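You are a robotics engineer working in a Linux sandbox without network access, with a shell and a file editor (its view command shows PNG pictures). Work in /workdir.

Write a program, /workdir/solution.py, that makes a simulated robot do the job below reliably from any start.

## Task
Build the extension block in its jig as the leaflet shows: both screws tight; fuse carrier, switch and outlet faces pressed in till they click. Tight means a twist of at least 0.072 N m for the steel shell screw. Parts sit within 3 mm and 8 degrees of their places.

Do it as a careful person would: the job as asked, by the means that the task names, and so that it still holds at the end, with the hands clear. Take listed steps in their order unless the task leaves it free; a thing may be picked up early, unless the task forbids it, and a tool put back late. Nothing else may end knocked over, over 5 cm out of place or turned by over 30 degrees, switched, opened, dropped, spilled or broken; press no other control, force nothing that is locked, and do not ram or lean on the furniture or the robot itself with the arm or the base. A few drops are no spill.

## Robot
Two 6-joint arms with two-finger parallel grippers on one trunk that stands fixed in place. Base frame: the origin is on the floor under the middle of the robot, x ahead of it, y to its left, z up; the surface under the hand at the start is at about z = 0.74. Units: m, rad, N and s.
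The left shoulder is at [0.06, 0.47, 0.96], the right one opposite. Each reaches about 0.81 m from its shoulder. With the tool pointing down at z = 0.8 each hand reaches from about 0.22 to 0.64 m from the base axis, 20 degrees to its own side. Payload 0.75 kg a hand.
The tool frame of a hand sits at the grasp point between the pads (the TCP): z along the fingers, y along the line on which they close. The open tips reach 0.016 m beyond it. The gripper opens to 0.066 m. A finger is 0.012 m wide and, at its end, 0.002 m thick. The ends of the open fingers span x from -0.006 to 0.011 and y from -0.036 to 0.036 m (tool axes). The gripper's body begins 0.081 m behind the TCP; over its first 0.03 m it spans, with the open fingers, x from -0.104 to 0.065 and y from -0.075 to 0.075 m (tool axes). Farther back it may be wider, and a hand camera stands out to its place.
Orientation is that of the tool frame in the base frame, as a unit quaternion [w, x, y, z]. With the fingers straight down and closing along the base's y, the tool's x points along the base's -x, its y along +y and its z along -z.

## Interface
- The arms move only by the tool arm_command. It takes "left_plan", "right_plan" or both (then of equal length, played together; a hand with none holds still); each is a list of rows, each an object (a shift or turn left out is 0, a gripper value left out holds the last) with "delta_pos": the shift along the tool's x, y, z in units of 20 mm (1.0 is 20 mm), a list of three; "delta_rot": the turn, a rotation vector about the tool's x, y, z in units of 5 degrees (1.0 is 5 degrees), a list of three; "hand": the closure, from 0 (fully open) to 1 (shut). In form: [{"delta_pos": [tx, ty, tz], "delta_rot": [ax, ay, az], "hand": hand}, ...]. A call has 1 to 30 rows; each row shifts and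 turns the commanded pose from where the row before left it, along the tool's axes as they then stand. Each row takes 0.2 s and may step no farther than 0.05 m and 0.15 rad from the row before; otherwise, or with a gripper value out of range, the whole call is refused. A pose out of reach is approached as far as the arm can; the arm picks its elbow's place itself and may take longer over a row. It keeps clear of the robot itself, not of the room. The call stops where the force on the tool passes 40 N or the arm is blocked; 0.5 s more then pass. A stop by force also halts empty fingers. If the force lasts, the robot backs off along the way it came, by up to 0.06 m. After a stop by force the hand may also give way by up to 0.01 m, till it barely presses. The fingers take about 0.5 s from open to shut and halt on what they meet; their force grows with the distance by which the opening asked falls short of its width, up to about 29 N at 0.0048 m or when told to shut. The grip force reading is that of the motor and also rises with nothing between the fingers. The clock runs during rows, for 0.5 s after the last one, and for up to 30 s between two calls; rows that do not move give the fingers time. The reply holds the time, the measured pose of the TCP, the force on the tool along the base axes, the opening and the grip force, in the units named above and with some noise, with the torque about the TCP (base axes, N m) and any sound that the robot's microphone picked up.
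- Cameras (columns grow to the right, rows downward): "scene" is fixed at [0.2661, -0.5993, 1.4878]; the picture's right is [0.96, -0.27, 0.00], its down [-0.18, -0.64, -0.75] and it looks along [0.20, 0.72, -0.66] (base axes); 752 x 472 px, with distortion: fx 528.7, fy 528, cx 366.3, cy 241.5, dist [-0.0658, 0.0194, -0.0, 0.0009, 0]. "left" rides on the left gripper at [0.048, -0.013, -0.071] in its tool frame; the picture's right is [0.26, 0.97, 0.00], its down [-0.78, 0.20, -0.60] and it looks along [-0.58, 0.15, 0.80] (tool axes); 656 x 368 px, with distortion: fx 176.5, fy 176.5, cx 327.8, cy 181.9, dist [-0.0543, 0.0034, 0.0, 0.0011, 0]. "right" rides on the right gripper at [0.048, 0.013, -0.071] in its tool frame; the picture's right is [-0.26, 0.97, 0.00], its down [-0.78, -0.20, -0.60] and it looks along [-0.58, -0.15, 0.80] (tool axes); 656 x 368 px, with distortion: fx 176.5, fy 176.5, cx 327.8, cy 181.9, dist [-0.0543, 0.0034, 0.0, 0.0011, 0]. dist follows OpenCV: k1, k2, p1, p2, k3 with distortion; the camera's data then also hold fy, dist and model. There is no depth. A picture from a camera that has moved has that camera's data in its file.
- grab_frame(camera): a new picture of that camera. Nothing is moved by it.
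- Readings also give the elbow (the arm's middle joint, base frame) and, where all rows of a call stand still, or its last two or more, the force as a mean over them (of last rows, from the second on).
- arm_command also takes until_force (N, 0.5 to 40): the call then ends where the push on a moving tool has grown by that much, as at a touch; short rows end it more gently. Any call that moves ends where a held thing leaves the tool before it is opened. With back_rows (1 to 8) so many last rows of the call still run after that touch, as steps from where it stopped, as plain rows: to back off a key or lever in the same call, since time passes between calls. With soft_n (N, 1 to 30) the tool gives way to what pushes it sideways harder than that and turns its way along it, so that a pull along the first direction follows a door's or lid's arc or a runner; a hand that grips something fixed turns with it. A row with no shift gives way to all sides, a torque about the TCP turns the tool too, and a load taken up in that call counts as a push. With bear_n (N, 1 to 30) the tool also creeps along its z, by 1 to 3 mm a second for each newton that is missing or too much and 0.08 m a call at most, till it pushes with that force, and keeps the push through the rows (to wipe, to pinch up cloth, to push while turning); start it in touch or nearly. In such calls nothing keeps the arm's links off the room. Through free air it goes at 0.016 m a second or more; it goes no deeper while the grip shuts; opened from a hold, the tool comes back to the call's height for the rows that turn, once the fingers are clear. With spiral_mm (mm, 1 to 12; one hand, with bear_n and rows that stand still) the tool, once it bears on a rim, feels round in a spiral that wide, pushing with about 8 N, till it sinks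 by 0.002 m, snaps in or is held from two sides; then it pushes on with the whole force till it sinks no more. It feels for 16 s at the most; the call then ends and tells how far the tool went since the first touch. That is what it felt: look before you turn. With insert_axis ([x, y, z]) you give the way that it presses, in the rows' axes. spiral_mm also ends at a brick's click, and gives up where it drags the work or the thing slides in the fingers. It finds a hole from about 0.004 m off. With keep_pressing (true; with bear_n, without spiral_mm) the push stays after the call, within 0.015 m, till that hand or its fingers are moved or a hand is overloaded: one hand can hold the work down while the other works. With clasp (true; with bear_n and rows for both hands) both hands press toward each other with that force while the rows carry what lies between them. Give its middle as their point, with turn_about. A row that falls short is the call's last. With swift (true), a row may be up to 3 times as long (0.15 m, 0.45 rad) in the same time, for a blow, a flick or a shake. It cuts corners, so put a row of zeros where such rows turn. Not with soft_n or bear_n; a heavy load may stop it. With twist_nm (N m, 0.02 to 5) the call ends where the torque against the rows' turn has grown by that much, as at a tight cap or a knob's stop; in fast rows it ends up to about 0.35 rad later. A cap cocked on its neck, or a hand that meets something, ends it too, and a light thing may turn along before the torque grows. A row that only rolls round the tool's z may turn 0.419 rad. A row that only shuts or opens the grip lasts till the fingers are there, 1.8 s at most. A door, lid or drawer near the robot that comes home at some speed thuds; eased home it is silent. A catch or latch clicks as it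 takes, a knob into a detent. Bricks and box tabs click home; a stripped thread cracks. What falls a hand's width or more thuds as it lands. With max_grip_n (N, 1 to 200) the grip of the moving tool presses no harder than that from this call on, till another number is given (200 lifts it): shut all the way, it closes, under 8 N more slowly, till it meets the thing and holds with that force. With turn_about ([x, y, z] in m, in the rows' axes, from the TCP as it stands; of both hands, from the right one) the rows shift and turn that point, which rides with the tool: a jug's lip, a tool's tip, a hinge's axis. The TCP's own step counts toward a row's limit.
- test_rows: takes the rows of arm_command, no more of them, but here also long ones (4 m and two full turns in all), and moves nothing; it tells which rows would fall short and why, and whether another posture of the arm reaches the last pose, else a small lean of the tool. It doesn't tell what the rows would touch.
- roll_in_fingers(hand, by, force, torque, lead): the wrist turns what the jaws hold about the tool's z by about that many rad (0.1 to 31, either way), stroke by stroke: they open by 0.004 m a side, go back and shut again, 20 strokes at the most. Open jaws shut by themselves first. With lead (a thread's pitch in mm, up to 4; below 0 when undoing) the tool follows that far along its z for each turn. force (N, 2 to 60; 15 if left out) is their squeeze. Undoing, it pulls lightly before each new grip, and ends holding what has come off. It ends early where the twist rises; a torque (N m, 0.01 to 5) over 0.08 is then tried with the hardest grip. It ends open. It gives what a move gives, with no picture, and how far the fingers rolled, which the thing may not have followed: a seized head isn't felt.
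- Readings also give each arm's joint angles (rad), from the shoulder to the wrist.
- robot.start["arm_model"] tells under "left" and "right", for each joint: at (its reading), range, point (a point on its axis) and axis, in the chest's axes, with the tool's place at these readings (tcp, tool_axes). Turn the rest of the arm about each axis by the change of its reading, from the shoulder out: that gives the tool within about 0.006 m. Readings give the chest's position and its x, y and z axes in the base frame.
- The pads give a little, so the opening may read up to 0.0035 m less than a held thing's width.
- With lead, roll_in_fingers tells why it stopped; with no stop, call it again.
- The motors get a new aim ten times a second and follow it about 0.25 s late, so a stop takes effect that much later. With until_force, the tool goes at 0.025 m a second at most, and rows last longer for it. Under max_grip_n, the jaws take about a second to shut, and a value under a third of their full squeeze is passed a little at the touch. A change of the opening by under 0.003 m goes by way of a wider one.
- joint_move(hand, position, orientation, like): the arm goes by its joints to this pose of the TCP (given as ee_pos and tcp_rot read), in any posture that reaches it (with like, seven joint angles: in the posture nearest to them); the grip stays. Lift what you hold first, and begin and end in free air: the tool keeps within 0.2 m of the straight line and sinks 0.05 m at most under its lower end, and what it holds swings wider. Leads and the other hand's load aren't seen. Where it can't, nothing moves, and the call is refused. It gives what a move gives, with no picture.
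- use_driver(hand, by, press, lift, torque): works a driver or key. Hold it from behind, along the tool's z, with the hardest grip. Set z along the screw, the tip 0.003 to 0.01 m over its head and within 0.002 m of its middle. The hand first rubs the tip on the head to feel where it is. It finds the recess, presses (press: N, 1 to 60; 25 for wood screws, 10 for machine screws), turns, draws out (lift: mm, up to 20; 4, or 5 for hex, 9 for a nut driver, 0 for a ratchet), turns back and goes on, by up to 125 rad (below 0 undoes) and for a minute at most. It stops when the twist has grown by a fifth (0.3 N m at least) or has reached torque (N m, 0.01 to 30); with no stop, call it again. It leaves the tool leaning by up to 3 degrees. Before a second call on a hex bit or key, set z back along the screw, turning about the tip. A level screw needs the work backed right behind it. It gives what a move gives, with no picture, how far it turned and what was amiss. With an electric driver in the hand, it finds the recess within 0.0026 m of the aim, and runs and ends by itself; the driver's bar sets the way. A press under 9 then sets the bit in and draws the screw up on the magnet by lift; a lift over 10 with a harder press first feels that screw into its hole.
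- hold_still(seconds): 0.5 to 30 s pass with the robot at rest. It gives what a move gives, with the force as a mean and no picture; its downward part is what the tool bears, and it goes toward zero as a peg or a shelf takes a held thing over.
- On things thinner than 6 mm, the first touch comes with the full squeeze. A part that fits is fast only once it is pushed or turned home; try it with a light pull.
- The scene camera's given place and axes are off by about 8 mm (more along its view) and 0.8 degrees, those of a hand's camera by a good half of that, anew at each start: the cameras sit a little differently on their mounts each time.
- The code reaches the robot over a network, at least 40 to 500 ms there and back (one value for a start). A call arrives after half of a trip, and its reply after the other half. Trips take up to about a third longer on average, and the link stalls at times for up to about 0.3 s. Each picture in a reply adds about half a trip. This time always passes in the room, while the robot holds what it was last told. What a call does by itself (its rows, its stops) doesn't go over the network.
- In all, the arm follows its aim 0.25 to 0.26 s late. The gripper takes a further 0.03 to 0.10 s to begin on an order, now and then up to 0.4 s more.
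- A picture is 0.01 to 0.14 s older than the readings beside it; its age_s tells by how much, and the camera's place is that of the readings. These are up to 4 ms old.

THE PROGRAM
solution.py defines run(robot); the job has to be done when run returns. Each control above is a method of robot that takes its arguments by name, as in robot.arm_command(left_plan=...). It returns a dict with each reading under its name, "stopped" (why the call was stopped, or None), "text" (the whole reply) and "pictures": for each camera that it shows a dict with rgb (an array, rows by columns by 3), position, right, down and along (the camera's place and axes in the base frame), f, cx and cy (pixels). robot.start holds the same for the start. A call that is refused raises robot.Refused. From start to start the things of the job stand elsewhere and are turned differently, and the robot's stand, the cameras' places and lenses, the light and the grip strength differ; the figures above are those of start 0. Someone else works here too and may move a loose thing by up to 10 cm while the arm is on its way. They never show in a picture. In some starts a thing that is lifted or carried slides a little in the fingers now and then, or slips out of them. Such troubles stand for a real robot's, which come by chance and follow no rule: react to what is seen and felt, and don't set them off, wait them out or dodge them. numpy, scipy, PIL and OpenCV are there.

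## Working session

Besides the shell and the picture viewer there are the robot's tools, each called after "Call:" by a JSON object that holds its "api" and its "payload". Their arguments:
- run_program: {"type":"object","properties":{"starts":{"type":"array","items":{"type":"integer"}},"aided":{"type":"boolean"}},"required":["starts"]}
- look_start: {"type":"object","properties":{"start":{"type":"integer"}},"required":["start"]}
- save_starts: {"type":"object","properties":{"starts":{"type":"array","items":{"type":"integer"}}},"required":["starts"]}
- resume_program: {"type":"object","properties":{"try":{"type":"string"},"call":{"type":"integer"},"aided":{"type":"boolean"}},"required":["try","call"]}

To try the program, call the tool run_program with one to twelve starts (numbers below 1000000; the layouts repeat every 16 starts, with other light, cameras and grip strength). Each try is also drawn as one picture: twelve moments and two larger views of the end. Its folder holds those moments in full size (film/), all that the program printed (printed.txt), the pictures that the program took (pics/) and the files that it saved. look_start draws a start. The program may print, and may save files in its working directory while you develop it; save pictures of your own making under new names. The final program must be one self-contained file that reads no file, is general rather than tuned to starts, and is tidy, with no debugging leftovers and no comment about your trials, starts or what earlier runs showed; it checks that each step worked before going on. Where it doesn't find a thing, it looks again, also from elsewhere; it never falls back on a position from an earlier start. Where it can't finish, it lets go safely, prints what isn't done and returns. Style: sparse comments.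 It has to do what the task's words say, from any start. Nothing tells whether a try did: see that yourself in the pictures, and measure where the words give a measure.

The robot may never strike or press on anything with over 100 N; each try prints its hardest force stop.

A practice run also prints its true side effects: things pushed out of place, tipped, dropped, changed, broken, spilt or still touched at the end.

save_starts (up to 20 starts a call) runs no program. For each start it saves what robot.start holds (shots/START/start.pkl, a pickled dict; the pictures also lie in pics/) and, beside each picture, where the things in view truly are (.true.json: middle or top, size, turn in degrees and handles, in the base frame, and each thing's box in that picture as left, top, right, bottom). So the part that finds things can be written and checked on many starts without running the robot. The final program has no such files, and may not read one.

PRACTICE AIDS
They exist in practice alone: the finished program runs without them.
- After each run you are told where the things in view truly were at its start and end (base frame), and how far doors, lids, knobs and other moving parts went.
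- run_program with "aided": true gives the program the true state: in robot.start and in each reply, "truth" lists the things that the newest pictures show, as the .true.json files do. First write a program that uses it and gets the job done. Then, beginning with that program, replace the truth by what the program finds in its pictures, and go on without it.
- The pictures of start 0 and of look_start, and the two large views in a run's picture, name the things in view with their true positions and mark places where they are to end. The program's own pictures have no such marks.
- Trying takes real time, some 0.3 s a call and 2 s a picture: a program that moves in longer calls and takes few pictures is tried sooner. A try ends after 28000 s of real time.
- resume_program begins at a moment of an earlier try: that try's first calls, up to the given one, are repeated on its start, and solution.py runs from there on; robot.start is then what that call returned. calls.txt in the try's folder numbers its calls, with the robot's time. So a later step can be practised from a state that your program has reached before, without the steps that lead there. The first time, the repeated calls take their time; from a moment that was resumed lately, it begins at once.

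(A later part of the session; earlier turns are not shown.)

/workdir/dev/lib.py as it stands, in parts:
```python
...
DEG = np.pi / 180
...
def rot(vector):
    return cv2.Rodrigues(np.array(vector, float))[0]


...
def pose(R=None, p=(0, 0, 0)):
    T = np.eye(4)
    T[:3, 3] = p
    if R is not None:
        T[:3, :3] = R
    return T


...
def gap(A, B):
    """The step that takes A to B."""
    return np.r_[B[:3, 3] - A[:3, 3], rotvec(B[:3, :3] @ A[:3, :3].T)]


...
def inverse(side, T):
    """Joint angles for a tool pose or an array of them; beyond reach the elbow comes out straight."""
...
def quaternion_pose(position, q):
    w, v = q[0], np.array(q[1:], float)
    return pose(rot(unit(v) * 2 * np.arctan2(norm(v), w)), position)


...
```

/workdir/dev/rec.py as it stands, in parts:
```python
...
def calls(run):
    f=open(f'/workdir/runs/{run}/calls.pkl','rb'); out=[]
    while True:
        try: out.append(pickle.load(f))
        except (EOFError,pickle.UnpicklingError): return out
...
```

```bash
cd /workdir/runs; grep -v -E "   look|stock|  at |width|refit outlet|held outlet|find screw" 011_start5/log.txt | awk '!/ slide/ || NR%4==0' | cut -c1-250 | head -90
```

```text
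[42 135s c47]   find cord sleeve near (1.07, 0.45, 0.8) err [-0.  0. -0.] tilt 0/0 yaw 158/158.0
[254 762s c149] pick outlet face left cost 1.14 0.61 tilt 22.52 q [-1.214  1.127  0.749  0.404  1.157  1.769]
[257 772s c149] TROUBLE the outlet face is not where it was
[267 804s c151]   find outlet face near None None
[279 831s c155]   find outlet face wide (1.06, 0.42, 0.83) err [ 1. -0.  2.] tilt 0/0 yaw 90/-90.0
[279 831s c155] pick outlet face left cost 0.23 0.0 tilt 0.09 q [-0.872  0.547  1.864  0.     0.729 -0.261]
[294 862s c156] set down outlet face [-150. -105.    0.] [-0.7  0.1 -0.2 -1.5  2.5 -2.1] 1
[296 866s c156]    err [-1. -2. -0.] tilt 0/0 yaw -90/90.0
[296 866s c157] pick outlet face left cost 0.54 0.14 tilt 14.94 q [-1.181  0.998  0.966 -0.116  0.937  0.432]
[311 897s c158] set down outlet face [-165.  -45.    0.] [ 1.1  0.1  0.2 -4.4  2.1 -2.7] 0
[313 901s c158]    err [-1.  1. -0.] tilt 0/0 yaw -90/90.0
[313 901s c158] pick switch right cost 0.6 0.23 tilt 16.26 q [ 0.542  1.045  0.825  0.021  0.989 -1.273]
[316 912s c159]   refit switch 1.13 0.34 0.73 [ -1.1   0.5  -0.5  -7.6  50.4 -55.6] err [ 1. -1. -1.] tilt 12/0 yaw -81/-77.0
[324 925s c159]   held switch [0.42 0.2  0.11 0.04 0.3  0.41 0.13 0.15] [ -1.2  -0.1   0.7  -6.6 -43.    5.5] tilt 3.01 4
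[327 930s c159] set down switch [135.  -45.   -0.2] [-0.5 -0.3 -2.2  2.9  1.4 -1.3] 3
[329 934s c159]    err [ 1.  1. -0.] tilt 0/0 yaw -120/-120.0
[329 934s c159] pick screw left cost 0.32 0.0 tilt 0.03 q [-1.001  0.785  1.349 -0.     1.008  1.402]
[332 945s c160]   refit screw 1.0 0.52 0.61 [ 0.2  0.4 -0.   0.4  0.4  3.9] err [ 1.  0. -0.] tilt 0/0 yaw 42/-117.0
[343 975s c161]   held screw [0.3  0.21 0.13 0.14 0.25 0.3  0.19 0.3 ] [   0.2   -0.1    0.2    0.  -261.7   -0. ] tilt 14.79 2
[346 981s c161] set down screw [-210. -105.    0.] [-0.9 -0.5 -0.4 -5.9  2.1  0.5] 15
[348 985s c161]    err [-1. -7.  7.] tilt 0/81 yaw -90/143.0
[348 985s c161] pick screw left cost 0.4 0.05 tilt 0.04 q [-0.924  0.805  1.31  -0.     1.027  0.658]
[351 996s c162]   refit screw 0.77 0.42 0.42 [ 1.3 -0.4  0.   0.   0.2  1.8] err [ 2. -1. -1.] tilt 0/0 yaw 89/-41.0
[361 1016s c162]   held screw [0.21 0.18 0.1  0.12 0.18 0.29 0.1  0.15] [  -0.1   -0.1    0.     0.6 -116.1   -0. ] tilt 6.46 8
[364 1021s c162] set down screw [-225.  -60.    0.] [ 1.5 -0.7 -0.6 -7.8  5.6 -1. ] 8
[366 1025s c162]    err [-12. -12.   7.] tilt 0/81 yaw -90/4.0
[374 1042s c164] handle left 0.16 [-248.4    0.    17. ] 14.7 [-0.9  1.  -1.8 -2.9  7.  -1.6]
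[381 1060s c165] handle right 0.76 [188.993 -33.     17.636] 27.5 [-0.3  0.5 -1.5 -4.7 -1.9 -0.4]
[389 1072s c165]  slide [-3.5 -1.6 -0.5] [-2.8 -0.1 -0.8] [[-5.9, -1.0, 0.0], [-5.8, -0.2, 0.0]] [[16.2, -1.4, -2.6], [19.1, 8.6, -2.6]] [None, None]
[397 1084s c165]  slide [-2.3 -1.  -0.3] [-1.7  0.6 -1.2] [[-7.3, -1.7, 0.0], [-7.1, 0.0, 0.0]] [[16.1, -1.5, -2.8], [17.4, 5.8, -1.9]] [None, None]
[405 1095s c165]  slide [-0.8 -0.4 -0.3] [-1.8  1.3 -1.4] [[-7.8, -2.0, 0.0], [-8.4, 0.6, 0.0]] [[13.9, 1.4, -0.1], [17.9, 4.2, -1.0]] [None, None]
[413 1106s c165]  slide [-1.6 -0.4 -0.4] [-2.2  0.6 -1.6] [[-8.5, -2.3, 0.0], [-9.2, 1.1, 0.0]] [[14.3, 1.8, -1.1], [15.3, 0.6, -0.3]] [None, None]
[430 1152s c167] jig 0.48 [-0.5  0.1  0.4 -1.1  3.7  8.2]
[430 1152s c167] board [0.418 0.045 0.752] [0.415 0.048 0.752]
[430 1152s c167] CHECKPOINT upper shell 0
[430 1152s c168] plan upper shell 0.36
[430 1152s c168] pick upper shell left cost 0.36 0.36 tilt 0.31 q [-1.048  0.737  1.427  0.001  0.972  0.509]
[433 1166s c169]   refit upper shell 1.42 0.79 0.82 [ 8.5 -0.3 -1.  -5.2  2.8 14. ] err [ 1.  0. -1.] tilt 1/0 yaw -89/-89.0
[435 1168s c169]   refit upper shell 1.42 0.78 0.83 [ 0.   0.1 -0.2 -1.4  2.  -0.4] err [ 1.  0. -1.] tilt 1/0 yaw -89/-89.0
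[444 1184s c170]   held upper shell [0.69 0.5  0.15 0.11 0.27 0.37 0.18 0.26] [-1.5 -0.  -1.4 -3.4 -1.   0.9] tilt 1.05 2
[446 1187s c170] hover q [-0.872  0.884  1.032 -0.017  1.204  0.685] tilt 1.51 [-2.   2.9  4.9] true [-3.  1. 33.] yaw 1 tilt 1 z [25, 41]
[455 1202s c170] PASS upper shell lean 2 F1.5 a0 IN (-4.1,0.7,-0.7|-1) (-3.8,0.5,-1.9|-2) (-1.6,0.5,-1.9|-2) (-1.0,0.6,-1.0|-1) (-0.2,0.4,-1.6|-2) (0.9,-0.4,-2.3|-3) end (2.0,-1.0,-3.1|-4 t1)
[457 1204s c170]   press 3 [ 2.2 -1.  -3.1] (16.0, 1) []
[459 1206s c170]   press 5 [ 2.4 -1.  -3.3] (16.0, 1) []
[463 1211s c170] done upper shell true [ 2.  2. 26.] yaw -1 tilt 3 z [16, 35]
[463 1211s c170] CHECKPOINT screw 0
[463 1211s c170] plan screw 0.44
[463 1211s c170] pick screw left cost 0.44 0.0 tilt 0.0 q [-0.589  0.376  2.097  0.     0.669 -2.175]
[466 1222s c171]   refit screw 0.08 0.04 -0.03 [ 4.2  2.  -0.   0.   0.  -1.4] err [-13. -10.   7.] tilt 0/81 yaw -89/6.0
[466 1222s c171] TROUBLE the screw is not where it was
[485 1282s c186] plan screw 0.54
[485 1282s c186] pick screw left cost 0.54 0.03 tilt 7.5 q [-0.745  0.39   2.082  0.052  0.796  0.249]
[487 1289s c186]   refit screw 0.53 0.32 0.22 [ 1.4  2.3 -0.  -0.  -0.6  1.3] err [-2. -5.  7.] tilt 0/81 yaw -89/149.0
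[487 1289s c186] TROUBLE the screw is not where it was
[506 1347s c199] plan screw 5.31
[506 1347s c200]   rest 3.68 0.44
[506 1347s c200] pick screw left cost 3.68 1.52 tilt 21.47 q [-0.311  0.399  2.211 -0.749  0.537 -1.228]
[508 1353s c201]   refit screw 1.0 0.53 0.67 [ 0.3 -0.3 -0.2  3.9 -5.  -4. ] err [-2. -2.  0.] tilt 81/81 yaw -92/6.0
[518 1380s c201]   held screw [0.27 0.17 0.19 0.08 0.21 0.27 0.18 0.22] [-0.1 -0.   0.  -0.3  0.4  0.6] tilt 1.29 1
[521 1385s c201] set down screw [  30. -135.    0.] [ 1.7  1.5  0.5 -2.6 10.2  4.5] 2
[523 1388s c201]    err [-0. -2. -0.] tilt 0/0 yaw 61/-164.0
[523 1388s c201] plan screw 0.44
[523 1388s c201] pick screw left cost 0.44 0.0 tilt 0.0 q [-1.121  0.756  1.359  0.     1.026  0.958]
[525 1393s c202]   refit screw 1.07 0.48 0.76 [-0.1  1.4  0.  -0.3 -0.3  2.2] err [-0. -1. -0.] tilt 0/0 yaw 61/-164.0
[535 1417s c203]   held screw [0.43 0.36 0.3  0.28 0.25 0.33 0.28 0.28] [ -0.3  -0.1   0.1   0.9 -10.2  -0. ] tilt 1.27 2
[537 1419s c203] hover q [-0.734  0.595  1.519  0.01   1.027 -1.805] tilt 0.47 [-2.5  2.   8.6] true [-103.    5.   48.] yaw 105 tilt 2 z [38, 59]
[546 1434s c203] PASS screw lean 4 F1.5 a0 no (-4.0,0.7,2.5|2) (-2.7,1.2,2.2|2) (-2.4,1.3,2.1|2) (-1.0,2.2,1.7|2) (0.3,2.7,1.7|2) (2.8,3.5,-0.0|0) end (2.4,3.6,0.1|0 t1)
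[555 1448s c203] PASS screw lean 4 F1.5 a0.6 no (-3.6,1.0,-0.1|0) (-3.5,1.8,-0.3|0) (-1.9,2.4,-0.1|0) (-0.7,2.4,-0.1|0) (0.9,2.4,-0.2|0) (2.9,2.7,-0.2|0) end (4.2,3.5,-0.2|0 t2)
[564 1463s c203] PASS screw lean 4 F1.5 a-0.6 no (-1.9,0.6,-0.2|0) (-2.6,0.7,-0.2|0) (-0.8,0.8,-0.1|0) (-0.5,0.9,-0.1|0) (1.0,0.8,-0.3|-1) (3.4,1.0,-0.1|-1) end (4.2,1.1,-0.3|0 t3)
[573 1478s c203] PASS screw lean 4 F1.5 a1.2 no (-3.9,1.7,-0.4|-1) (-3.2,1.8,-0.3|-1) (-1.6,1.9,-0.4|-1) (-0.0,1.9,-0.2|-1) (1.3,2.1,-0.4|0) (3.1,2.1,-0.2|-1) end (3.0,2.1,-0.1|0 t4)
[582 1492s c203] PASS screw lean 4 F1.5 a-1.2 no (-3.2,-0.6,-0.2|-1) (-2.7,-0.1,-0.4|-1) (-1.7,0.0,-0.2|-1) (-0.3,0.0,-0.5|-1) (1.9,0.5,-0.4|-1) (3.1,0.5,-0.4|-1) end (4.2,0.8,-0.3|-1 t5)
[585 1496s c204]   held screw [0.47 0.31 0.22 0.17 0.17 0.34 0.18 0.36] [ -0.1  -0.   -0.    0.1 -13.8   0. ] tilt 5.44 6
[594 1512s c204] PASS screw lean 4 F1.5 a1.8 no (-3.3,2.7,1.7|-1) (-3.3,2.8,1.7|-1) (-1.7,2.5,1.5|-1) (-0.7,2.3,1.7|-1) (1.1,2.4,1.6|-1) (3.4,2.6,1.5|-1) end (4.0,2.4,1.9|-1 t6)
[603 1526s c204] PASS screw lean 4 F1.5 a-1.8 no (-3.0,-2.8,1.6|-1) (-2.3,-2.4,1.9|-1) (-1.3,-1.9,1.7|-1) (0.3,-1.9,1.8|-1) (1.6,-1.7,1.9|-1) (2.7,-1.4,1.6|-1) end (2.1,-1.4,2.0|-1 t7)
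[612 1541s c204] PASS screw lean 4 F1.5 a0 no (-2.6,-0.6,1.6|-1) (-2.5,-0.6,1.6|-1) (-1.3,-0.3,1.7|-1) (0.5,-0.1,1.8|-1) (2.0,-0.3,1.8|-1) (3.8,0.0,1.6|-1) end (4.6,-0.2,1.8|-1 t7)
[621 1556s c204] PASS screw lean 4 F1.5 a0.6 no (-2.6,-0.1,1.7|-1) (-2.4,-0.1,1.6|-1) (-0.4,-0.2,1.8|-1) (0.7,-0.2,1.8|-1) (2.1,-0.1,2.0|-1) (4.4,0.0,1.8|-1) end (5.6,-0.0,2.1|-1 t8)
[630 1571s c204] PASS screw lean 4 F1.5 a-0.6 no (-2.6,-0.6,1.9|-1) (-2.0,-0.6,1.9|-1) (-0.8,-0.8,2.0|-1) (1.1,-0.7,1.8|-1) (2.3,-0.6,1.7|-1) (3.7,-0.8,1.7|-1) end (4.0,-0.8,1.8|0 t3)
[633 1574s c205]   held screw [0.32 0.23 0.28 0.23 0.24 0.25 0.13 0.18] [ 0.1  0.1 -0.  -0.6 -3.8 -0.1] tilt 7.79 3
[642 1589s c205] PASS screw lean 4 F1.5 a1.2 no (-2.9,0.7,2.1|-1) (-2.5,0.6,2.1|-1) (-1.2,0.4,2.1|-1) (0.5,0.3,2.0|-1) (1.4,0.2,2.2|-1) (3.2,0.5,2.1|-1) end (2.8,-0.4,2.5|0 t3)
[651 1604s c205] PASS screw lean 4 F1.5 a-1.2 no (-3.2,-1.3,2.2|-1) (-2.8,-1.3,2.2|-1) (-1.0,-1.5,2.1|-1) (0.4,-1.4,2.1|-1) (2.0,-1.5,2.1|-1) (3.8,-1.5,1.9|-1) end (5.0,-2.4,2.1|0 t3)
[659 1617s c205] PASS screw lean 4 F1.5 a1.8 no (-2.1,0.7,2.0|-1) (-2.0,0.7,2.0|-1) (0.1,0.6,2.2|-1) (0.7,0.9,2.1|-1) (2.6,0.7,2.1|-1) end (4.4,-0.4,2.3|0 t4)
[667 1631s c205] PASS screw lean 4 F1.5 a-1.8 no (-2.3,-3.5,2.1|-1) (-1.7,-3.4,2.0|-1) (-0.3,-3.2,2.0|-1) (0.4,-3.1,2.0|-1) (2.5,-3.2,2.1|-1) end (3.4,-4.8,2.3|0 t3)
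[668 1633s c205] TROUBLE not in
[673 1645s c206]   held screw [0.33 0.43 0.45 0.44 0.34 0.25 0.11 0.2 ] [  0.5   0.    5.1  -0.4 -18.9   0.1] tilt 1.68 7
[676 1650s c206] set down screw [   0. -105.    0.] [  2.1  -2.    0.3 -10.4   0.4   5.1] 7
[678 1654s c206]    err [ -3. -10.   7.] tilt 0/81 yaw 90/-171.0
[678 1654s c206] CHECKPOINT screw 1
[678 1654s c206] plan screw 0.56
[678 1654s c206] pick screw right cost 0.56 0.03 tilt 7.5 q [1.068 0.935 1.013 0.125 1.13  2.051]
[681 1664s c207]   refit screw 0.55 0.31 0.25 [ 2.4  7.7  0.   0.1 -0.2  8.3] err [-0. -3.  7.] tilt 0/81 yaw 90/-171.0
```

```bash
cd /workdir/runs; grep -v -E "   look|stock|  at |width|refit outlet|held outlet|find screw" 011_start5/log.txt | awk -F'[[ ]' '$2>681' | grep -v " slide" | cut -c1-235 | head -50; echo; echo == 2;  grep -v -E "   look|stock|refit outlet|held outlet|find screw" 011_start2/log.txt | awk '!/ slide/ || NR%3==0' | cut -c1-210 | head -40
```

```text
[688 1684s c211] plan screw 4.76
[688 1684s c211] pick screw left cost 4.76 1.3 tilt 36.46 q [-0.756  0.655  1.814 -1.038  0.691 -1.129]
[690 1693s c211]   refit screw 1.05 0.56 0.7 [ 0.5  1.3 -0.3 32.5 -9.9 -5.3] err [1. 2. 1.] tilt 80/81 yaw -111/-171.0
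[699 1712s c212]   held screw [0.27 0.17 0.19 0.16 0.13 0.33 0.14 0.19] [  -0.2    0.1   -0.    -0.4 -117.5    0.4] tilt 7.2 10
[701 1715s c212] hover q [-1.145  0.922  1.063  0.765  1.009 -1.545] tilt 39.38 [-3.1  5.9  5.6] true [75.  3. 45.] yaw 241 tilt 13 z [34, 56]
[706 1726s c212] PASS screw lean 4 F1.5 a0 no (0.8,0.3,0.0|-1) (2.7,0.2,0.0|-1) end (11.4,4.2,-0.5|-1 t15)
[712 1739s c212] PASS screw lean 4 F1.5 a0.6 no (0.0,1.9,1.1|0) (1.9,2.0,0.8|0) (2.9,2.2,0.5|0) end (8.9,4.9,-0.6|-2 t16)
[718 1752s c212] PASS screw lean 4 F1.5 a-0.6 no (0.0,0.0,0.7|0) (1.0,0.3,0.6|0) (3.9,0.6,1.1|0) end (10.7,1.4,-0.7|-2 t20)
[724 1765s c212] PASS screw lean 4 F1.5 a1.2 no (0.7,0.8,0.4|0) (2.2,0.9,0.9|0) (3.9,1.1,1.3|0) end (10.6,0.6,-1.1|-2 t21)
[729 1777s c212] PASS screw lean 4 F1.5 a-1.2 no (0.7,-2.0,1.4|0) (3.2,-2.0,1.7|1) end (9.9,-2.4,0.0|-1 t22)
[732 1782s c213]   held screw [0.49 0.49 0.27 0.17 0.45 0.38 0.43 0.33] [ 0.8 -0.1  2.   0.5 -5.8 -0.3] tilt 6.47 22
[737 1795s c213] PASS screw lean 4 F1.5 a1.8 no (2.6,1.1,1.6|3) (4.1,1.0,2.4|4) end (13.4,0.9,2.2|4 t22)
[742 1808s c213] PASS screw lean 4 F1.5 a-1.8 no (2.3,-3.8,2.9|5) (3.5,-3.6,2.2|4) end (13.7,-4.8,2.0|4 t25)
[747 1821s c213] PASS screw lean 4 F1.5 a0 no (2.0,-0.1,3.7|6) (4.6,0.1,3.4|5) end (14.6,-1.3,4.0|6 t28)
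[752 1834s c213] PASS screw lean 4 F1.5 a0.6 no (2.3,0.8,5.2|7) (3.3,1.1,5.0|7) end (13.1,1.1,6.2|8 t28)
[757 1847s c213] PASS screw lean 4 F1.5 a-0.6 no (1.9,-2.3,4.0|6) (2.8,-2.3,3.4|5) end (11.3,-3.8,3.8|5 t30)
[760 1852s c214]   held screw [0.44 0.28 0.24 0.12 0.37 0.28 0.34 0.25] [-0.   0.2 -0.1 -2.   5.8  1.4] tilt 11.69 30
[765 1865s c214] PASS screw lean 4 F1.5 a1.2 no (0.5,-1.9,1.6|3) (3.3,-1.3,3.7|5) end (9.1,-3.6,4.6|6 t31)
[771 1879s c214] PASS screw lean 4 F1.5 a-1.2 no (0.4,-3.1,4.3|6) (1.7,-4.6,3.5|5) (4.4,-4.3,3.6|5) end (10.1,-10.4,5.7|7 t34)
[777 1893s c214] PASS screw lean 4 F1.5 a1.8 no (0.5,-1.5,3.8|5) (1.5,-1.4,4.1|6) (2.7,-1.4,4.1|6) end (7.4,-9.0,5.9|7 t34)
[782 1906s c214] PASS screw lean 4 F1.5 a-1.8 no (0.9,-4.0,4.8|6) (3.1,-4.6,5.1|7) end (9.9,-9.7,10.3|12 t34)
[783 1909s c214] TROUBLE not in
[787 1918s c215]   held screw [0.34 0.24 0.14 0.02 0.26 0.27 0.21 0.25] [ -0.2   0.    0.   -0.3 -12.1   0.2] tilt 1.23 20
[790 1924s c215] set down screw [   0. -105.    0.] [ 1.  -0.7  0.3  1.8 -3.1  6.7] 19
[792 1928s c215]    err [ 7. -1.  7.] tilt 0/81 yaw 60/128.0
[792 1928s c215] plan screw 0.56
[792 1928s c215] pick screw right cost 0.56 0.03 tilt 7.5 q [1.071 0.939 1.006 0.124 1.134 2.055]
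[795 1938s c216]   refit screw 0.5 0.19 0.36 [-3.1  7.3 -0.  -0.  -0.   1.6] err [4. 7. 7.] tilt 0/81 yaw 60/128.0
[795 1938s c216] TROUBLE the screw is not where it was
[803 1965s c219] CHECKPOINT outlet face 0
[803 1965s c219] plan outlet face 0.0
[803 1965s c219] pick outlet face left cost 0.0 0.0 tilt 0.0 q [-0.69   0.502  1.897  0.     0.743 -2.276]
[807 1974s c220] TROUBLE the planned grip does not suit the outlet face
[808 1976s c220] plan outlet face 0.0
[808 1976s c220] pick outlet face left cost 0.0 0.0 tilt 0.0 q [-0.831  0.428  2.041  0.     0.672 -2.417]
[821 1996s c221] hover q [-0.785  0.671  1.402  0.031  1.069 -2.413] tilt 1.55 [ 1.1  2.  11.1] true [-71.   2.  46.] yaw 181 tilt 1 z [40, 52]
[830 2012s c221] PASS outlet face lean 4 F1.5 a0 no (-2.8,0.4,-0.2|-2) (-2.3,0.5,-0.3|-2) (-0.6,0.3,-0.5|-2) (0.4,0.3,-0.2|-2) (1.3,0.3,-0.1|-2) (2.0,0.4,-0.4|-2) end (2.6,2.6,0.2|-1 t1)
[839 2027s c221] PASS outlet face lean 4 F1.5 a0.6 no (-4.6,0.3,-0.0|-1) (-3.2,0.5,-0.1|-2) (-1.7,0.3,-0.2|-2) (-0.1,0.7,-0.3|-2) (1.5,0.9,-0.1|-2) (2.2,1.1,-0.6|-2) end (4.1,2.6,0.2|-1 t2)
[848 2043s c221] PASS outlet face lean 4 F1.5 a-0.6 no (-3.7,-0.4,-0.1|-1) (-3.0,-0.5,-0.0|-2) (-1.3,-0.4,-0.2|-2) (0.4,-0.4,0.1|-2) (1.5,0.1,-0.3|-2) (2.1,0.8,-0.6|-2) end (3.7,2.6,0.5|-1 t2)
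[857 2059s c222] PASS outlet face lean 4 F1.5 a1.2 no (-3.1,1.5,0.0|-1) (-1.3,1.7,-0.3|-2) (0.2,1.7,-0.2|-2) (1.4,1.8,-0.4|-2) (2.3,1.8,-0.2|-2) (3.2,2.0,-0.4|-2) end (5.2,3.4,0.4|-1 t2)
[866 2075s c222] PASS outlet face lean 4 F1.5 a-1.2 no (-3.3,-1.5,0.4|-1) (-2.1,-1.6,0.1|-1) (-0.3,-1.3,0.2|-1) (0.5,-1.2,0.0|-1) (1.6,-0.6,0.1|-1) (4.7,0.1,0.8|-1) end (6.5,0.4,0.6|0 t1)
[877 2093s c222] PASS outlet face lean 4 F1.5 a1.8 no (-0.7,1.6,0.8|0) (-1.6,2.1,-0.5|-1) (-0.3,1.9,-0.1|-1) (1.3,1.9,-0.2|-1) (3.5,2.0,0.5|-1) end (5.2,2.6,0.5|0 t0)
[886 2109s c222] PASS outlet face lean 4 F1.5 a-1.8 no (-2.6,-2.3,-0.6|-1) (-1.8,-1.4,-0.5|-1) (-1.4,-1.3,-0.7|-2) (-0.7,-0.9,-0.8|-2) (0.7,0.2,-1.0|-2) (1.9,1.3,-1.2|-2) end (4.0,3.2,0.0|-1 t1)
[895 2125s c222] PASS outlet face lean 4 F1.5 a0 no (-2.2,0.5,-0.3|-1) (-1.9,0.5,-0.4|-1) (-0.6,0.5,-0.7|-2) (0.8,0.5,-0.9|-2) (2.0,1.7,-1.0|-2) (2.9,2.6,-1.2|-2) end (6.4,4.0,0.2|0 t1)
[901 2136s c223] PASS outlet face lean 4 F1.5 a0.6 no (-0.4,-0.3,2.3|1) (0.2,0.6,1.7|1) (1.6,0.4,0.2|-1) end (5.7,0.8,0.1|-1 t2)
[908 2149s c223] PASS outlet face lean 4 F1.5 a-0.6 no (0.2,-0.8,2.3|1) (0.9,-0.3,1.7|1) (2.0,-0.1,2.1|1) (4.2,0.1,1.5|1) end (10.2,1.2,0.5|0 t2)
[916 2166s c223] PASS outlet face lean 4 F1.5 a1.2 no (0.7,1.2,0.8|-1) (2.5,1.2,1.8|0) end (10.6,2.9,1.5|0 t1)
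[921 2178s c223] PASS outlet face lean 4 F1.5 a-1.2 no (2.2,-1.6,2.5|1) (2.8,-0.7,1.4|0) end (11.0,1.2,1.5|-1 t1)
[926 2189s c223] PASS outlet face lean 4 F1.5 a1.8 no (2.1,2.7,1.6|0) (2.5,2.4,1.0|-1) end (11.1,3.8,1.3|0 t1)
[931 2201s c223] PASS outlet face lean 4 F1.5 a-1.8 no (1.9,-2.1,1.6|0) (3.1,-1.6,1.4|-1) end (11.7,0.7,1.2|-1 t2)

== 2
[42 135s c57]   find contact strip near (0.9, 0.41, 0.61) err [-0.  1. -0.] tilt 0/0 yaw 90/-90.0
[48 146s c59]   find contact strip near (0.93, 0.41, 0.66) err [-1. -0.  1.] tilt 0/0 yaw -90/-90.0
[56 168s c61]   find cord sleeve near (0.86, 0.31, 0.7) err [ 1. -0. -0.] tilt 0/0 yaw -26/-26.0
[318 835s c174] pick outlet face left cost 0.12 0.0 tilt 0.05 q [-1.057  0.819  1.311  0.001  1.011 -2.444]
[325 861s c175]   at [  33.3   17.8    1.8 -277.6  296.2   83.6]
[326 863s c175]   width 0.0 [  46.2   26.9   -2.3 -313.4  311.4  150. ]
[326 863s c175] TROUBLE the outlet face is not held as it should be
[334 878s c177]   find outlet face near (1.08, 0.46, 0.81) err [ 1. -1. -0.] tilt 0/0 yaw 82/-98.0
[334 878s c177] pick cord sleeve right cost 0.59 0.03 tilt 7.43 q [ 1.     0.751  1.454  0.019  0.808 -0.112]
[337 891s c178]   refit cord sleeve 0.94 0.44 0.63 [-0.1 -0.3 -0.1  1.4 -1.  -6.3] err [ 1. -1. -0.] tilt 0/0 yaw -27/-26.0
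[341 899s c178]   at [  6.6  -7.4  -2.3  66.2 113.  -28. ]
[342 900s c178]   width 18.9 [ 10.8 -12.2  -1.7  65.8 127.5 -47.9]
[342 900s c178] TROUBLE the cord sleeve is not held as it should be
[351 920s c181]   find cord sleeve near (0.69, 0.22, 0.61) err [ 1. -2.  0.] tilt 90/90 yaw 177/-120.0
[363 954s c188]   find cord sleeve wide (0.71, 0.18, 0.7) err [ 0. -0.  1.] tilt 90/90 yaw 172/-120.0
[371 978s c190]   find cord sleeve wide (0.27, 0.11, 0.17) err [ 76. 409.  -6.] tilt 90/90 yaw 151/-120.0
[407 1060s c203]   find cord sleeve wide (0.88, 0.37, 0.72) err [ 1. -1. -0.] tilt 87/90 yaw -78/-120.0
[407 1060s c203] pick screw left cost 0.09 0.0 tilt 0.04 q [-0.813  0.658  1.6    0.     0.883  2.089]
[410 1074s c204]   refit screw 0.77 0.36 0.51 [ 0.2  0.5 -0.   0.2  0.1  3.5] err [ 1.  0. -0.] tilt 0/0 yaw 14/-58.0
[414 1082s c204]   at [  20.    11.9    2.5 -271.6  165.5   83.7]
[415 1084s c204]   width 0.0 [  27.9   17.8    0.3 -326.4  173.   157.4]
[415 1084s c204] TROUBLE the screw is not held as it should be
[550 1388s c258] pick cord sleeve right cost 3.72 1.77 tilt 42.54 q [ 1.276  0.946  1.279 -0.793  1.208 -0.916]
[554 1396s c259]   refit cord sleeve 0.04 0 0.0 [0. 0. 0. 0. 0. 0.] err [ 1. -1. -0.] tilt 87/90 yaw -78/-120.0
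[554 1396s c259] TROUBLE the cord sleeve is not where it was
[561 1412s c262]   find cord sleeve near (0.79, 0.29, 0.66) err [-3. -1.  4.] tilt 90/90 yaw 94/-120.0
[573 1437s c271]   find cord sleeve wide (0.71, 0.3, 0.54) err [-17.  -1.   2.] tilt 90/90 yaw 131/-120.0
[579 1447s c273]   find cord sleeve wide (0.8, 0.31, 0.64) err [-20.   2.  17.] tilt 90/90 yaw -118/-120.0
[623 1521s c288]   find cord sleeve wide None None
[632 1534s c291]   find cord sleeve wide (0.31, 0.14, 0.18) err [ 81. 409.  -5.] tilt 90/90 yaw 8/-120.0
[674 1600s c306]   find cord sleeve None (0.96, 0.48, 0.68) err [-7. -5.  5.] tilt 79/90 yaw -6/-120.0
[674 1600s c306] pick outlet face left cost 0.12 0.0 tilt 0.13 q [-1.068  0.856  1.236 -0.     1.052  0.645]
[682 1622s c307]   at [  32.2   17.8    4.3 -275.2  316.9   81.2]
[683 1623s c307]   width 0.1 [  45.8   27.8    2.6 -305.7  338.1  142.4]
[683 1623s c307] TROUBLE the outlet face is not held as it should be
[695 1646s c309]   find outlet face near (0.84, 0.24, 0.77) err [ 1. -3.  4.] tilt 0/0 yaw 80/-100.0
[715 1683s c314]   find outlet face wide (1.06, 0.46, 0.83) err [ 1. -1. -0.] tilt 4/0 yaw 81/-100.0
[715 1683s c314] pick outlet face left cost 0.17 0.01 tilt 3.94 q [-1.075  0.901  1.148  0.067  1.126  0.635]
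[723 1709s c315]   at [  28.9   15.1    3.1 -266.7  307.    72.8]
[724 1710s c315]   width 0.0 [  45.1   26.2    1.7 -298.6  320.6  136.8]
```

```bash
cd /workdir/dev; cat > /tmp/t.py <<'E'
import sys; sys.path.insert(0,'/workdir/dev')
from dbg import *
from rec import *
run=sys.argv[1]; side=sys.argv[2]; L=calls(run)
for n in range(int(sys.argv[3]),int(sys.argv[4])):
    name,kw,r=L[n]
    if name=='grab_frame': print(n,name); continue
    T=quaternion_pose(r[side+'_ee_pos'],r[side+'_tcp_rot'])
    print(n,name,{k:len(v) if isinstance(v,list) else v for k,v in kw.items()},round(r['time']),np.round(T[:3,3],3),np.array(r[side+'_joint angles']),inverse(side,T),r[side+'_ft_force'],r['stopped'] or '',r['text'].split('chest axes')[-1].split('\n')[1:])
E
cp /tmp/t.py qlog.py; python3 qlog.py 011_start2 left 316 328;  python3 qlog.py 011_start13 left 388 400
```

```text
316 grab_frame
317 arm_command {'left_plan': 7} 835 [0.6   0.363 0.81 ] [ 0.192  0.913  0.     0.951  0.007  1.33  -2.37 ] [-0.192  0.91   0.954 -0.007  1.328  2.369] [-16.9, 3.0, 0.9]  []
318 grab_frame
319 arm_command {'left_plan': 30} 844 [0.468 0.122 0.81 ] [0.689 0.815 0.    1.141 0.047 1.187 0.651] [-0.69   0.812  1.146 -0.048  1.185 -0.652] [12.7, -9.9, -3.2]  []
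320 arm_command {'left_plan': 25} 849 [0.337 0.031 0.805] [0.99  0.745 0.    1.295 0.056 1.082 2.478] [-0.99   0.744  1.296 -0.054  1.083 -2.479] [8.6, -9.6, -4.4]  []
321 grab_frame
322 arm_command {'left_plan': 3} 851 [0.336 0.029 0.786] [0.993 0.778 0.    1.302 0.054 1.037 2.487] [-0.993  0.779  1.3   -0.056  1.04  -2.486] [2.4, -1.9, 3.2]  []
323 arm_command {'left_plan': 11} 854 [0.332 0.041 0.768] [0.942 0.803 0.    1.333 0.192 1.03  2.335] [-0.942  0.801  1.336 -0.191  1.03  -2.336] [-1.1, 0.5, 3.3]  []
324 arm_command {'left_plan': 11} 857 [0.334 0.041 0.762] [0.89  0.819 0.    1.349 0.342 1.014 2.194] [-0.89   0.817  1.35  -0.342  1.014 -2.193] [-2.1, 3.6, 4.4]  []
325 arm_command {'left_plan': 20} 861 [0.344 0.046 0.763] [0.822 0.824 0.    1.368 0.499 1.012 2.042] [-0.822  0.822  1.371 -0.498  1.012 -2.043] [-1.7, 6.3, 8.1]  []
326 arm_command {'left_plan': 5} 863 [0.356 0.055 0.759] [0.78  0.827 0.    1.388 0.55  0.99  2.026] [-0.779  0.826  1.392 -0.551  0.987 -2.026] [2.2, -3.4, 1.0]  []
327 arm_command {'left_plan': 4} 864 [0.349 0.053 0.764] [0.771 0.813 0.    1.417 0.621 0.995 2.005] [-0.772  0.812  1.421 -0.621  0.993 -2.005] [-5.4, 1.0, 14.7]  []
388 grab_frame
389 arm_command {'right_plan': 2} 890 [0.367 0.337 0.862] [ 0.527  0.091  0.     2.194 -0.284  0.78  -2.22 ] [-0.527  0.089  2.195  0.284  0.78   2.218] [5.7, -2.7, -2.6]  []
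390 arm_command {'left_plan': 30} 897 [0.31  0.235 0.841] [0.721 0.229 0.    2.066 0.075 0.888 0.524] [-0.72   0.226  2.069 -0.076  0.887 -0.525] [-5.5, 6.0, 0.8]  []
391 arm_command {'left_plan': 3} 898 [0.306 0.228 0.841] [0.737 0.236 0.    2.053 0.087 0.899 0.693] [-0.738  0.234  2.056 -0.086  0.897 -0.696] [-3.6, 5.7, 1.4]  []
392 grab_frame
393 arm_command {'left_plan': 3} 900 [0.303 0.229 0.82 ] [0.738 0.274 0.    2.089 0.101 0.817 0.693] [-0.739  0.273  2.091 -0.099  0.817 -0.695] [1.1, -0.5, 2.6]  []
394 arm_command {'left_plan': 18} 904 [0.3   0.231 0.804] [0.738 0.312 0.    2.105 0.11  0.771 0.668] [-0.738  0.311  2.106 -0.109  0.772 -0.67 ] [0.7, -0.9, 3.0]  []
395 arm_command {'left_plan': 22} 909 [0.298 0.231 0.798] [0.738 0.323 0.    2.117 0.126 0.75  0.656] [-0.738  0.322  2.118 -0.127  0.748 -0.655] [-0.5, -0.1, 1.9]  []
396 arm_command {'left_plan': 30} 916 [0.302 0.226 0.806] [0.738 0.311 0.    2.098 0.131 0.768 0.646] [-0.738  0.309  2.1   -0.131  0.767 -0.648] [-3.3, 1.0, 3.1]  []
397 arm_command {'left_plan': 7} 918 [0.302 0.226 0.799] [0.738 0.328 0.    2.098 0.127 0.754 0.646] [-0.737  0.327  2.1   -0.128  0.753 -0.646] [-2.2, 2.2, 2.8]  []
398 arm_command {'left_plan': 5} 920 [0.302 0.224 0.829] [0.738 0.251 0.    2.084 0.129 0.833 0.646] [-0.738  0.25   2.087 -0.129  0.831 -0.645] [0.4, -0.5, -5.4]  []
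399 arm_command {'left_plan': 4} 921 [0.302 0.222 0.86 ] [0.738 0.18  0.    2.061 0.129 0.913 0.642] [-0.738  0.179  2.061 -0.128  0.914 -0.643] [-0.2, -1.5, -4.5]  []
```

View /workdir/runs/011_start2/film.png

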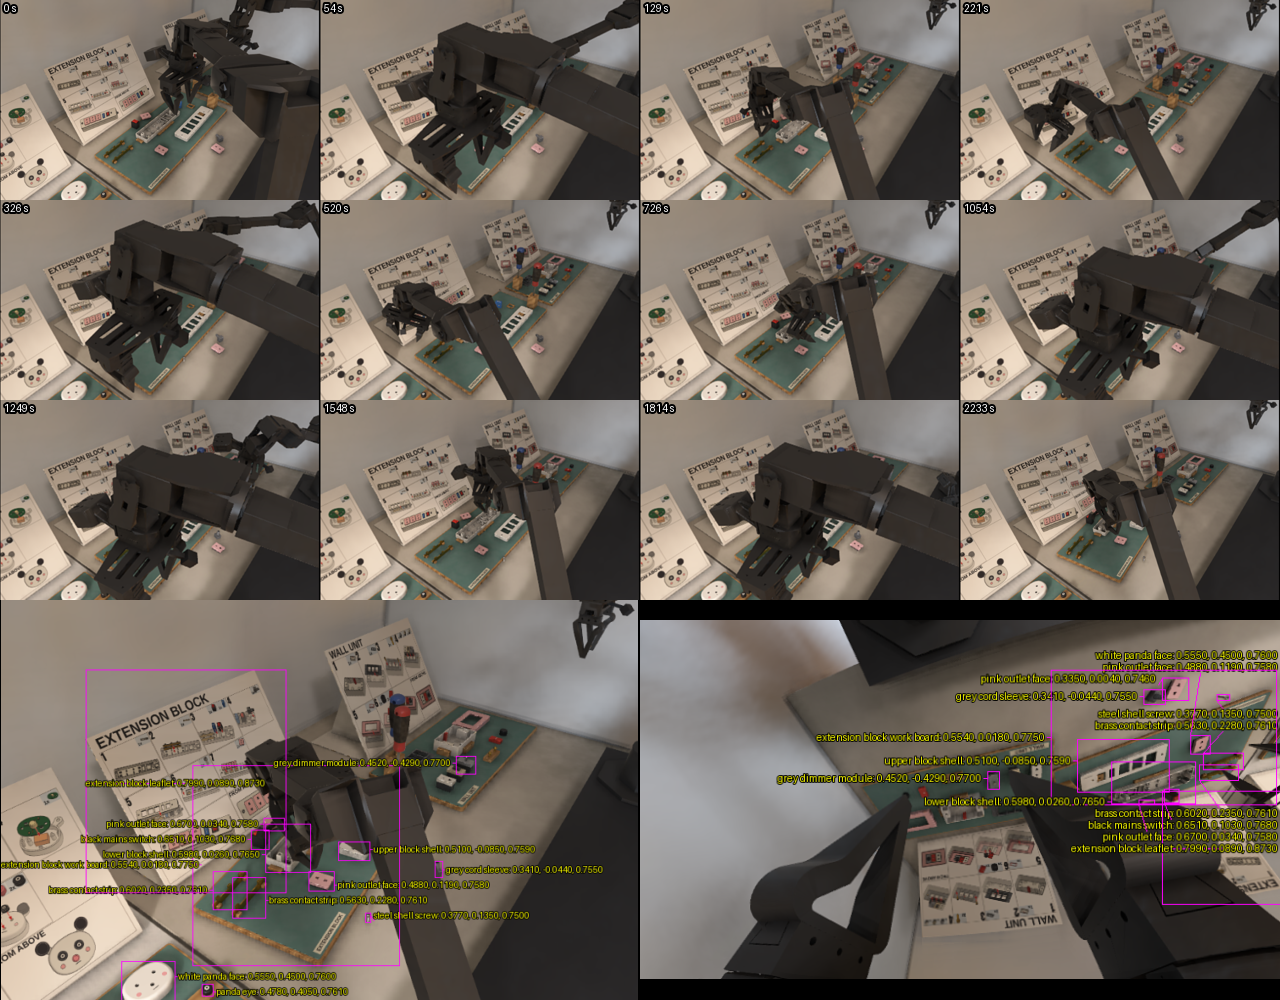

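```bash
cd /workdir/dev; cat > aimlog.py <<'E'
import sys; sys.path.insert(0,'/workdir/dev')
from dbg import *
from rec import *
def aims(L,side):
    A=quaternion_pose(L[0][2][side+'_ee_pos'],L[0][2][side+'_tcp_rot']); out=[]
    for n,(name,kw,r) in enumerate(L):
        if side+'_plan' in kw:
            for row in kw[side+'_plan']: A=A@pose(rot(np.array(row['delta_rot'])*5*DEG),np.array(row['delta_pos'])*.02)
            T=quaternion_pose(r[side+'_ee_pos'],r[side+'_tcp_rot'])
            out.append((n,A,T,r,len(kw[side+'_plan'])))
            if r['stopped']: A=T
    return out
if __name__=='__main__':
    run=sys.argv[1]; side=sys.argv[2]; L=calls(run)
    for n,A,T,r,k in aims(L,side):
        if int(sys.argv[3])<=n<int(sys.argv[4]): print(n,k,round(r['time'],1),'aim',A[:3,3],'aim-T',(gap(T,A)*1e3).round(0),'dq',((inverse(side,A)-inverse(side,T))*1e3).round(0),inverse(side,A).round(2))
    if len(sys.argv)>5: print(L[int(sys.argv[5])][2]['text'],[k for k in L[int(sys.argv[5])][2]])
E
python3 aimlog.py 011_start2 left 296 328 ;  python3 aimlog.py 011_start13 left 370 400 394
```

```text
306 17 809.4 aim [0.413 0.115 0.85 ] aim-T [  -9.  -18.   -1.   57.  -19. -110.] dq [-62.  39. -92.  86.  62. -30.] [-0.59  0.65  1.4  -0.57  1.18  1.47]
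308 12 812.7 aim [0.344 0.112 0.818] aim-T [ -15.   -7.    3.   50.  -21. -116.] dq [-55.  -2.  -6.  56.  33.  31.] [-0.93  0.55  1.62  0.07  0.98  2.08]
310 30 819.8 aim [0.407 0.114 0.818] aim-T [ -14.  -14.   -4.   60.  -20. -104.] dq [-63.  19.   3.  62.   5.  25.] [-1.    0.92  1.05  0.52  1.56 -0.86]
311 3 821.0 aim [0.409 0.115 0.819] aim-T [ -14.  -15.   -4.   59.  -17. -107.] dq [-62.  20.   1.  61.   5.  31.] [-1.    0.94  1.02  0.54  1.59 -1.02]
313 16 826.2 aim [0.625 0.354 0.828] aim-T [  12.  -34.   11.   76.   -2. -108.] dq [ -73.   61. -135.   59.   80.   61.] [-0.38  0.92  0.98  0.57  1.25 -1.16]
315 28 832.7 aim [0.573 0.323 0.846] aim-T [  12.  -24.   22.   64.  -33. -108.] dq [ -66.   20. -120.   77.   83.   10.] [-0.28  0.72  1.19 -0.01  1.19  1.82]
317 7 835.1 aim [0.615 0.337 0.825] aim-T [  15.  -27.   14.   70.  -22. -105.] dq [ -67.   82. -209.   75.  120.   25.] [-0.26  0.99  0.75  0.07  1.45  2.39]
319 30 843.7 aim [0.453 0.102 0.817] aim-T [ -15.  -19.    7.   52.  -27. -104.] dq [-67.   7. -37.  61.  45.  14.] [-0.76  0.82  1.11  0.01  1.23 -0.64]
320 25 849.4 aim [0.311 0.027 0.805] aim-T [ -26.   -5.    0.   42.  -15. -104.] dq [-61. -12.  22.  39.  19.  24.] [-1.05  0.73  1.32 -0.01  1.1  -2.45]
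322 3 851.1 aim [0.309 0.032 0.771] aim-T [ -27.    3.  -15.   69.   -8. -106.] dq [-59.  13.  34.  50.  10.  21.] [-1.05  0.79  1.33 -0.01  1.05 -2.46]
323 11 853.9 aim [0.309 0.043 0.755] aim-T [ -23.    3.  -13.   61.   -4. -109.] dq [-51.  17.  16.  49.  20.  29.] [-0.99  0.82  1.35 -0.14  1.05 -2.31]
324 11 856.8 aim [0.309 0.045 0.747] aim-T [ -25.    3.  -14.   66.    0. -113.] dq [-53.  20.  10.  57.  30.  21.] [-0.94  0.84  1.36 -0.29  1.04 -2.17]
325 20 861.4 aim [0.31  0.045 0.746] aim-T [ -33.   -1.  -17.   67.    7. -125.] dq [-67.  26.   3.  59.  33.  11.] [-0.89  0.85  1.37 -0.44  1.04 -2.03]
326 5 863.0 aim [0.336 0.056 0.749] aim-T [ -20.    2.   -9.   60.   -1. -106.] dq [-43.  16.  -8.  69.  41.   5.] [-0.82  0.84  1.38 -0.48  1.03 -2.02]
327 4 864.4 aim [0.348 0.065 0.745] aim-T [ -1.  12. -19.  65. -25. -66.] dq [ -7.  33. -15.  87.  11.   1.] [-0.78  0.85  1.41 -0.53  1.   -2.  ]
371 13 852.5 aim [0.397 0.342 0.833] aim-T [ -7.   4. -47.  26.  26.  -8.] dq [  -4.  100.   55.   37. -119.  -32.] [-0.41  0.2   2.15  0.14  0.65  1.01]
374 9 856.5 aim [0.423 0.314 0.818] aim-T [ -4.   2. -44.  19.  15. -11.] dq [  -4.   90.   38.   16. -106.   -5.] [-0.42  0.38  1.91  0.03  0.84  1.95]
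377 30 865.0 aim [0.373 0.358 0.86 ] aim-T [ -4.   6. -40.  22.  11.  11.] dq [   3.   84.   64.   44. -126.  -47.] [-0.39  0.04  2.27  0.14  0.63 -1.55]
378 7 867.1 aim [0.362 0.363 0.829] aim-T [ -6.   7. -47.  25.  27.  13.] dq [   3.  119.   56.   60. -137.  -69.] [-0.39  0.09  2.36  0.17  0.49 -2.1 ]
381 21 874.6 aim [0.47  0.32  0.818] aim-T [ -4.   3. -45.  27.  16. -13.] dq [ -6.  76.  36.  17. -77. -36.] [-0.55  0.77  1.34  0.45  1.51 -0.7 ]
384 30 882.8 aim [0.4   0.336 0.83 ] aim-T [ -5.   7. -37.  16.   9.   1.] dq [  5.  58.  51.  13. -94.  -7.] [-0.4   0.52  1.69  0.05  1.34  2.23]
387 9 886.8 aim [0.36  0.341 0.822] aim-T [ -7.   4. -41.  15.  10. -14.] dq [  -5.   90.   60.   59. -127.  -62.] [-0.53  0.18  2.25  0.34  0.65  2.16]
390 30 896.7 aim [0.305 0.236 0.796] aim-T [ -5.   1. -45.  20.  19.   3.] dq [  -8.  112.   27.   -6. -112.   -1.] [-0.73  0.34  2.1  -0.08  0.78 -0.53]
391 3 898.0 aim [0.301 0.23  0.796] aim-T [ -5.   2. -46.  13.  24.  -1.] dq [  -1.  111.   32.  -19. -116.   21.] [-0.74  0.35  2.09 -0.11  0.78 -0.68]
393 3 899.9 aim [0.293 0.234 0.772] aim-T [-10.   5. -48.  23.  29.  -7.] dq [  -7.  120.   31.  -17. -114.   21.] [-0.75  0.39  2.12 -0.12  0.7  -0.67]
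394 18 904.2 aim [0.291 0.238 0.756] aim-T [-10.   7. -48.  22.  33.  -5.] dq [  -0.  125.   28.  -24. -112.   32.] [-0.74  0.44  2.13 -0.13  0.66 -0.64]
395 22 909.3 aim [0.289 0.238 0.75 ] aim-T [ -9.   7. -48.  28.  32.  -4.] dq [  -0.  131.   18.  -18. -105.   27.] [-0.74  0.45  2.14 -0.14  0.64 -0.63]
396 30 916.1 aim [0.296 0.232 0.76 ] aim-T [ -6.   6. -46.  23.  21.   0.] dq [  -0.  122.   20.  -14. -110.   20.] [-0.74  0.43  2.12 -0.14  0.66 -0.63]
397 7 918.1 aim [0.295 0.232 0.753] aim-T [ -7.   6. -47.  24.  24.   3.] dq [  -1.  125.   18.  -16. -109.   18.] [-0.74  0.45  2.12 -0.14  0.64 -0.63]
398 5 919.8 aim [0.301 0.225 0.791] aim-T [ -1.   1. -38.   5.   8.  -1.] dq [   0.   98.   20.  -18. -107.   25.] [-0.74  0.35  2.11 -0.15  0.72 -0.62]
399 4 921.3 aim [0.301 0.223 0.821] aim-T [ -2.   0. -39.   4.  11.   2.] dq [   0.   91.   34.  -19. -113.   22.] [-0.74  0.27  2.09 -0.15  0.8  -0.62]
time: 904.2
left_ee_pos: [0.3005, 0.2306, 0.8037]
left_tcp_rot: [-0.042, -0.006, 0.999, -0.013]
left_ft_force: [0.7, -0.9, 3.0]
left_torque: [0.09, 0.07, 0.09]
left_gripper_width: 0.0512
left_grip_force: 0.0
left_joint angles: [0.738, 0.312, 0.0, 2.105, 0.11, 0.771, 0.668]
left_elbow: [0.1706, 0.3715, 1.2265]
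right_ee_pos: [-0.2585, -0.0686, 1.2259]
right_tcp_rot: [0.709, -0.437, 0.553, 0.021]
right_ft_force: [0.2, -0.3, 0.3]
right_torque: [0.03, 0.06, 0.05]
right_gripper_width: 0.0662
right_grip_force: 0.1
right_joint angles: [2.616, 0.906, 0.0, 0.227, -1.728, 1.881, 0.469]
right_elbow: [-0.1712, -0.3343, 1.0962]
left joints allow a turn about the tool's z of: [3.665, -2.269]
chest position: [0.0, -0.0001, 0.9598]
chest axes: [[1.0, 0.0, 0.0], [0.0, 1.0, 0.0], [0.0, 0.0, 1.0]] ['stopped', 'text', 'time', 'left_ee_pos', 'left_tcp_rot', 'left_ft_force', 'left_torque', 'left_gripper_width', 'left_grip_force', 'left_joint angles', 'left_elbow', 'right_ee_pos', 'right_tcp_rot', 'right_ft_force', 'right_torque', 'right_gripper_width', 'right_grip_force', 'right_joint angles', 'right_elbow', "left joints allow a turn about the tool's z of", 'chest position', 'chest axes', 'truth', 'pictures']
```

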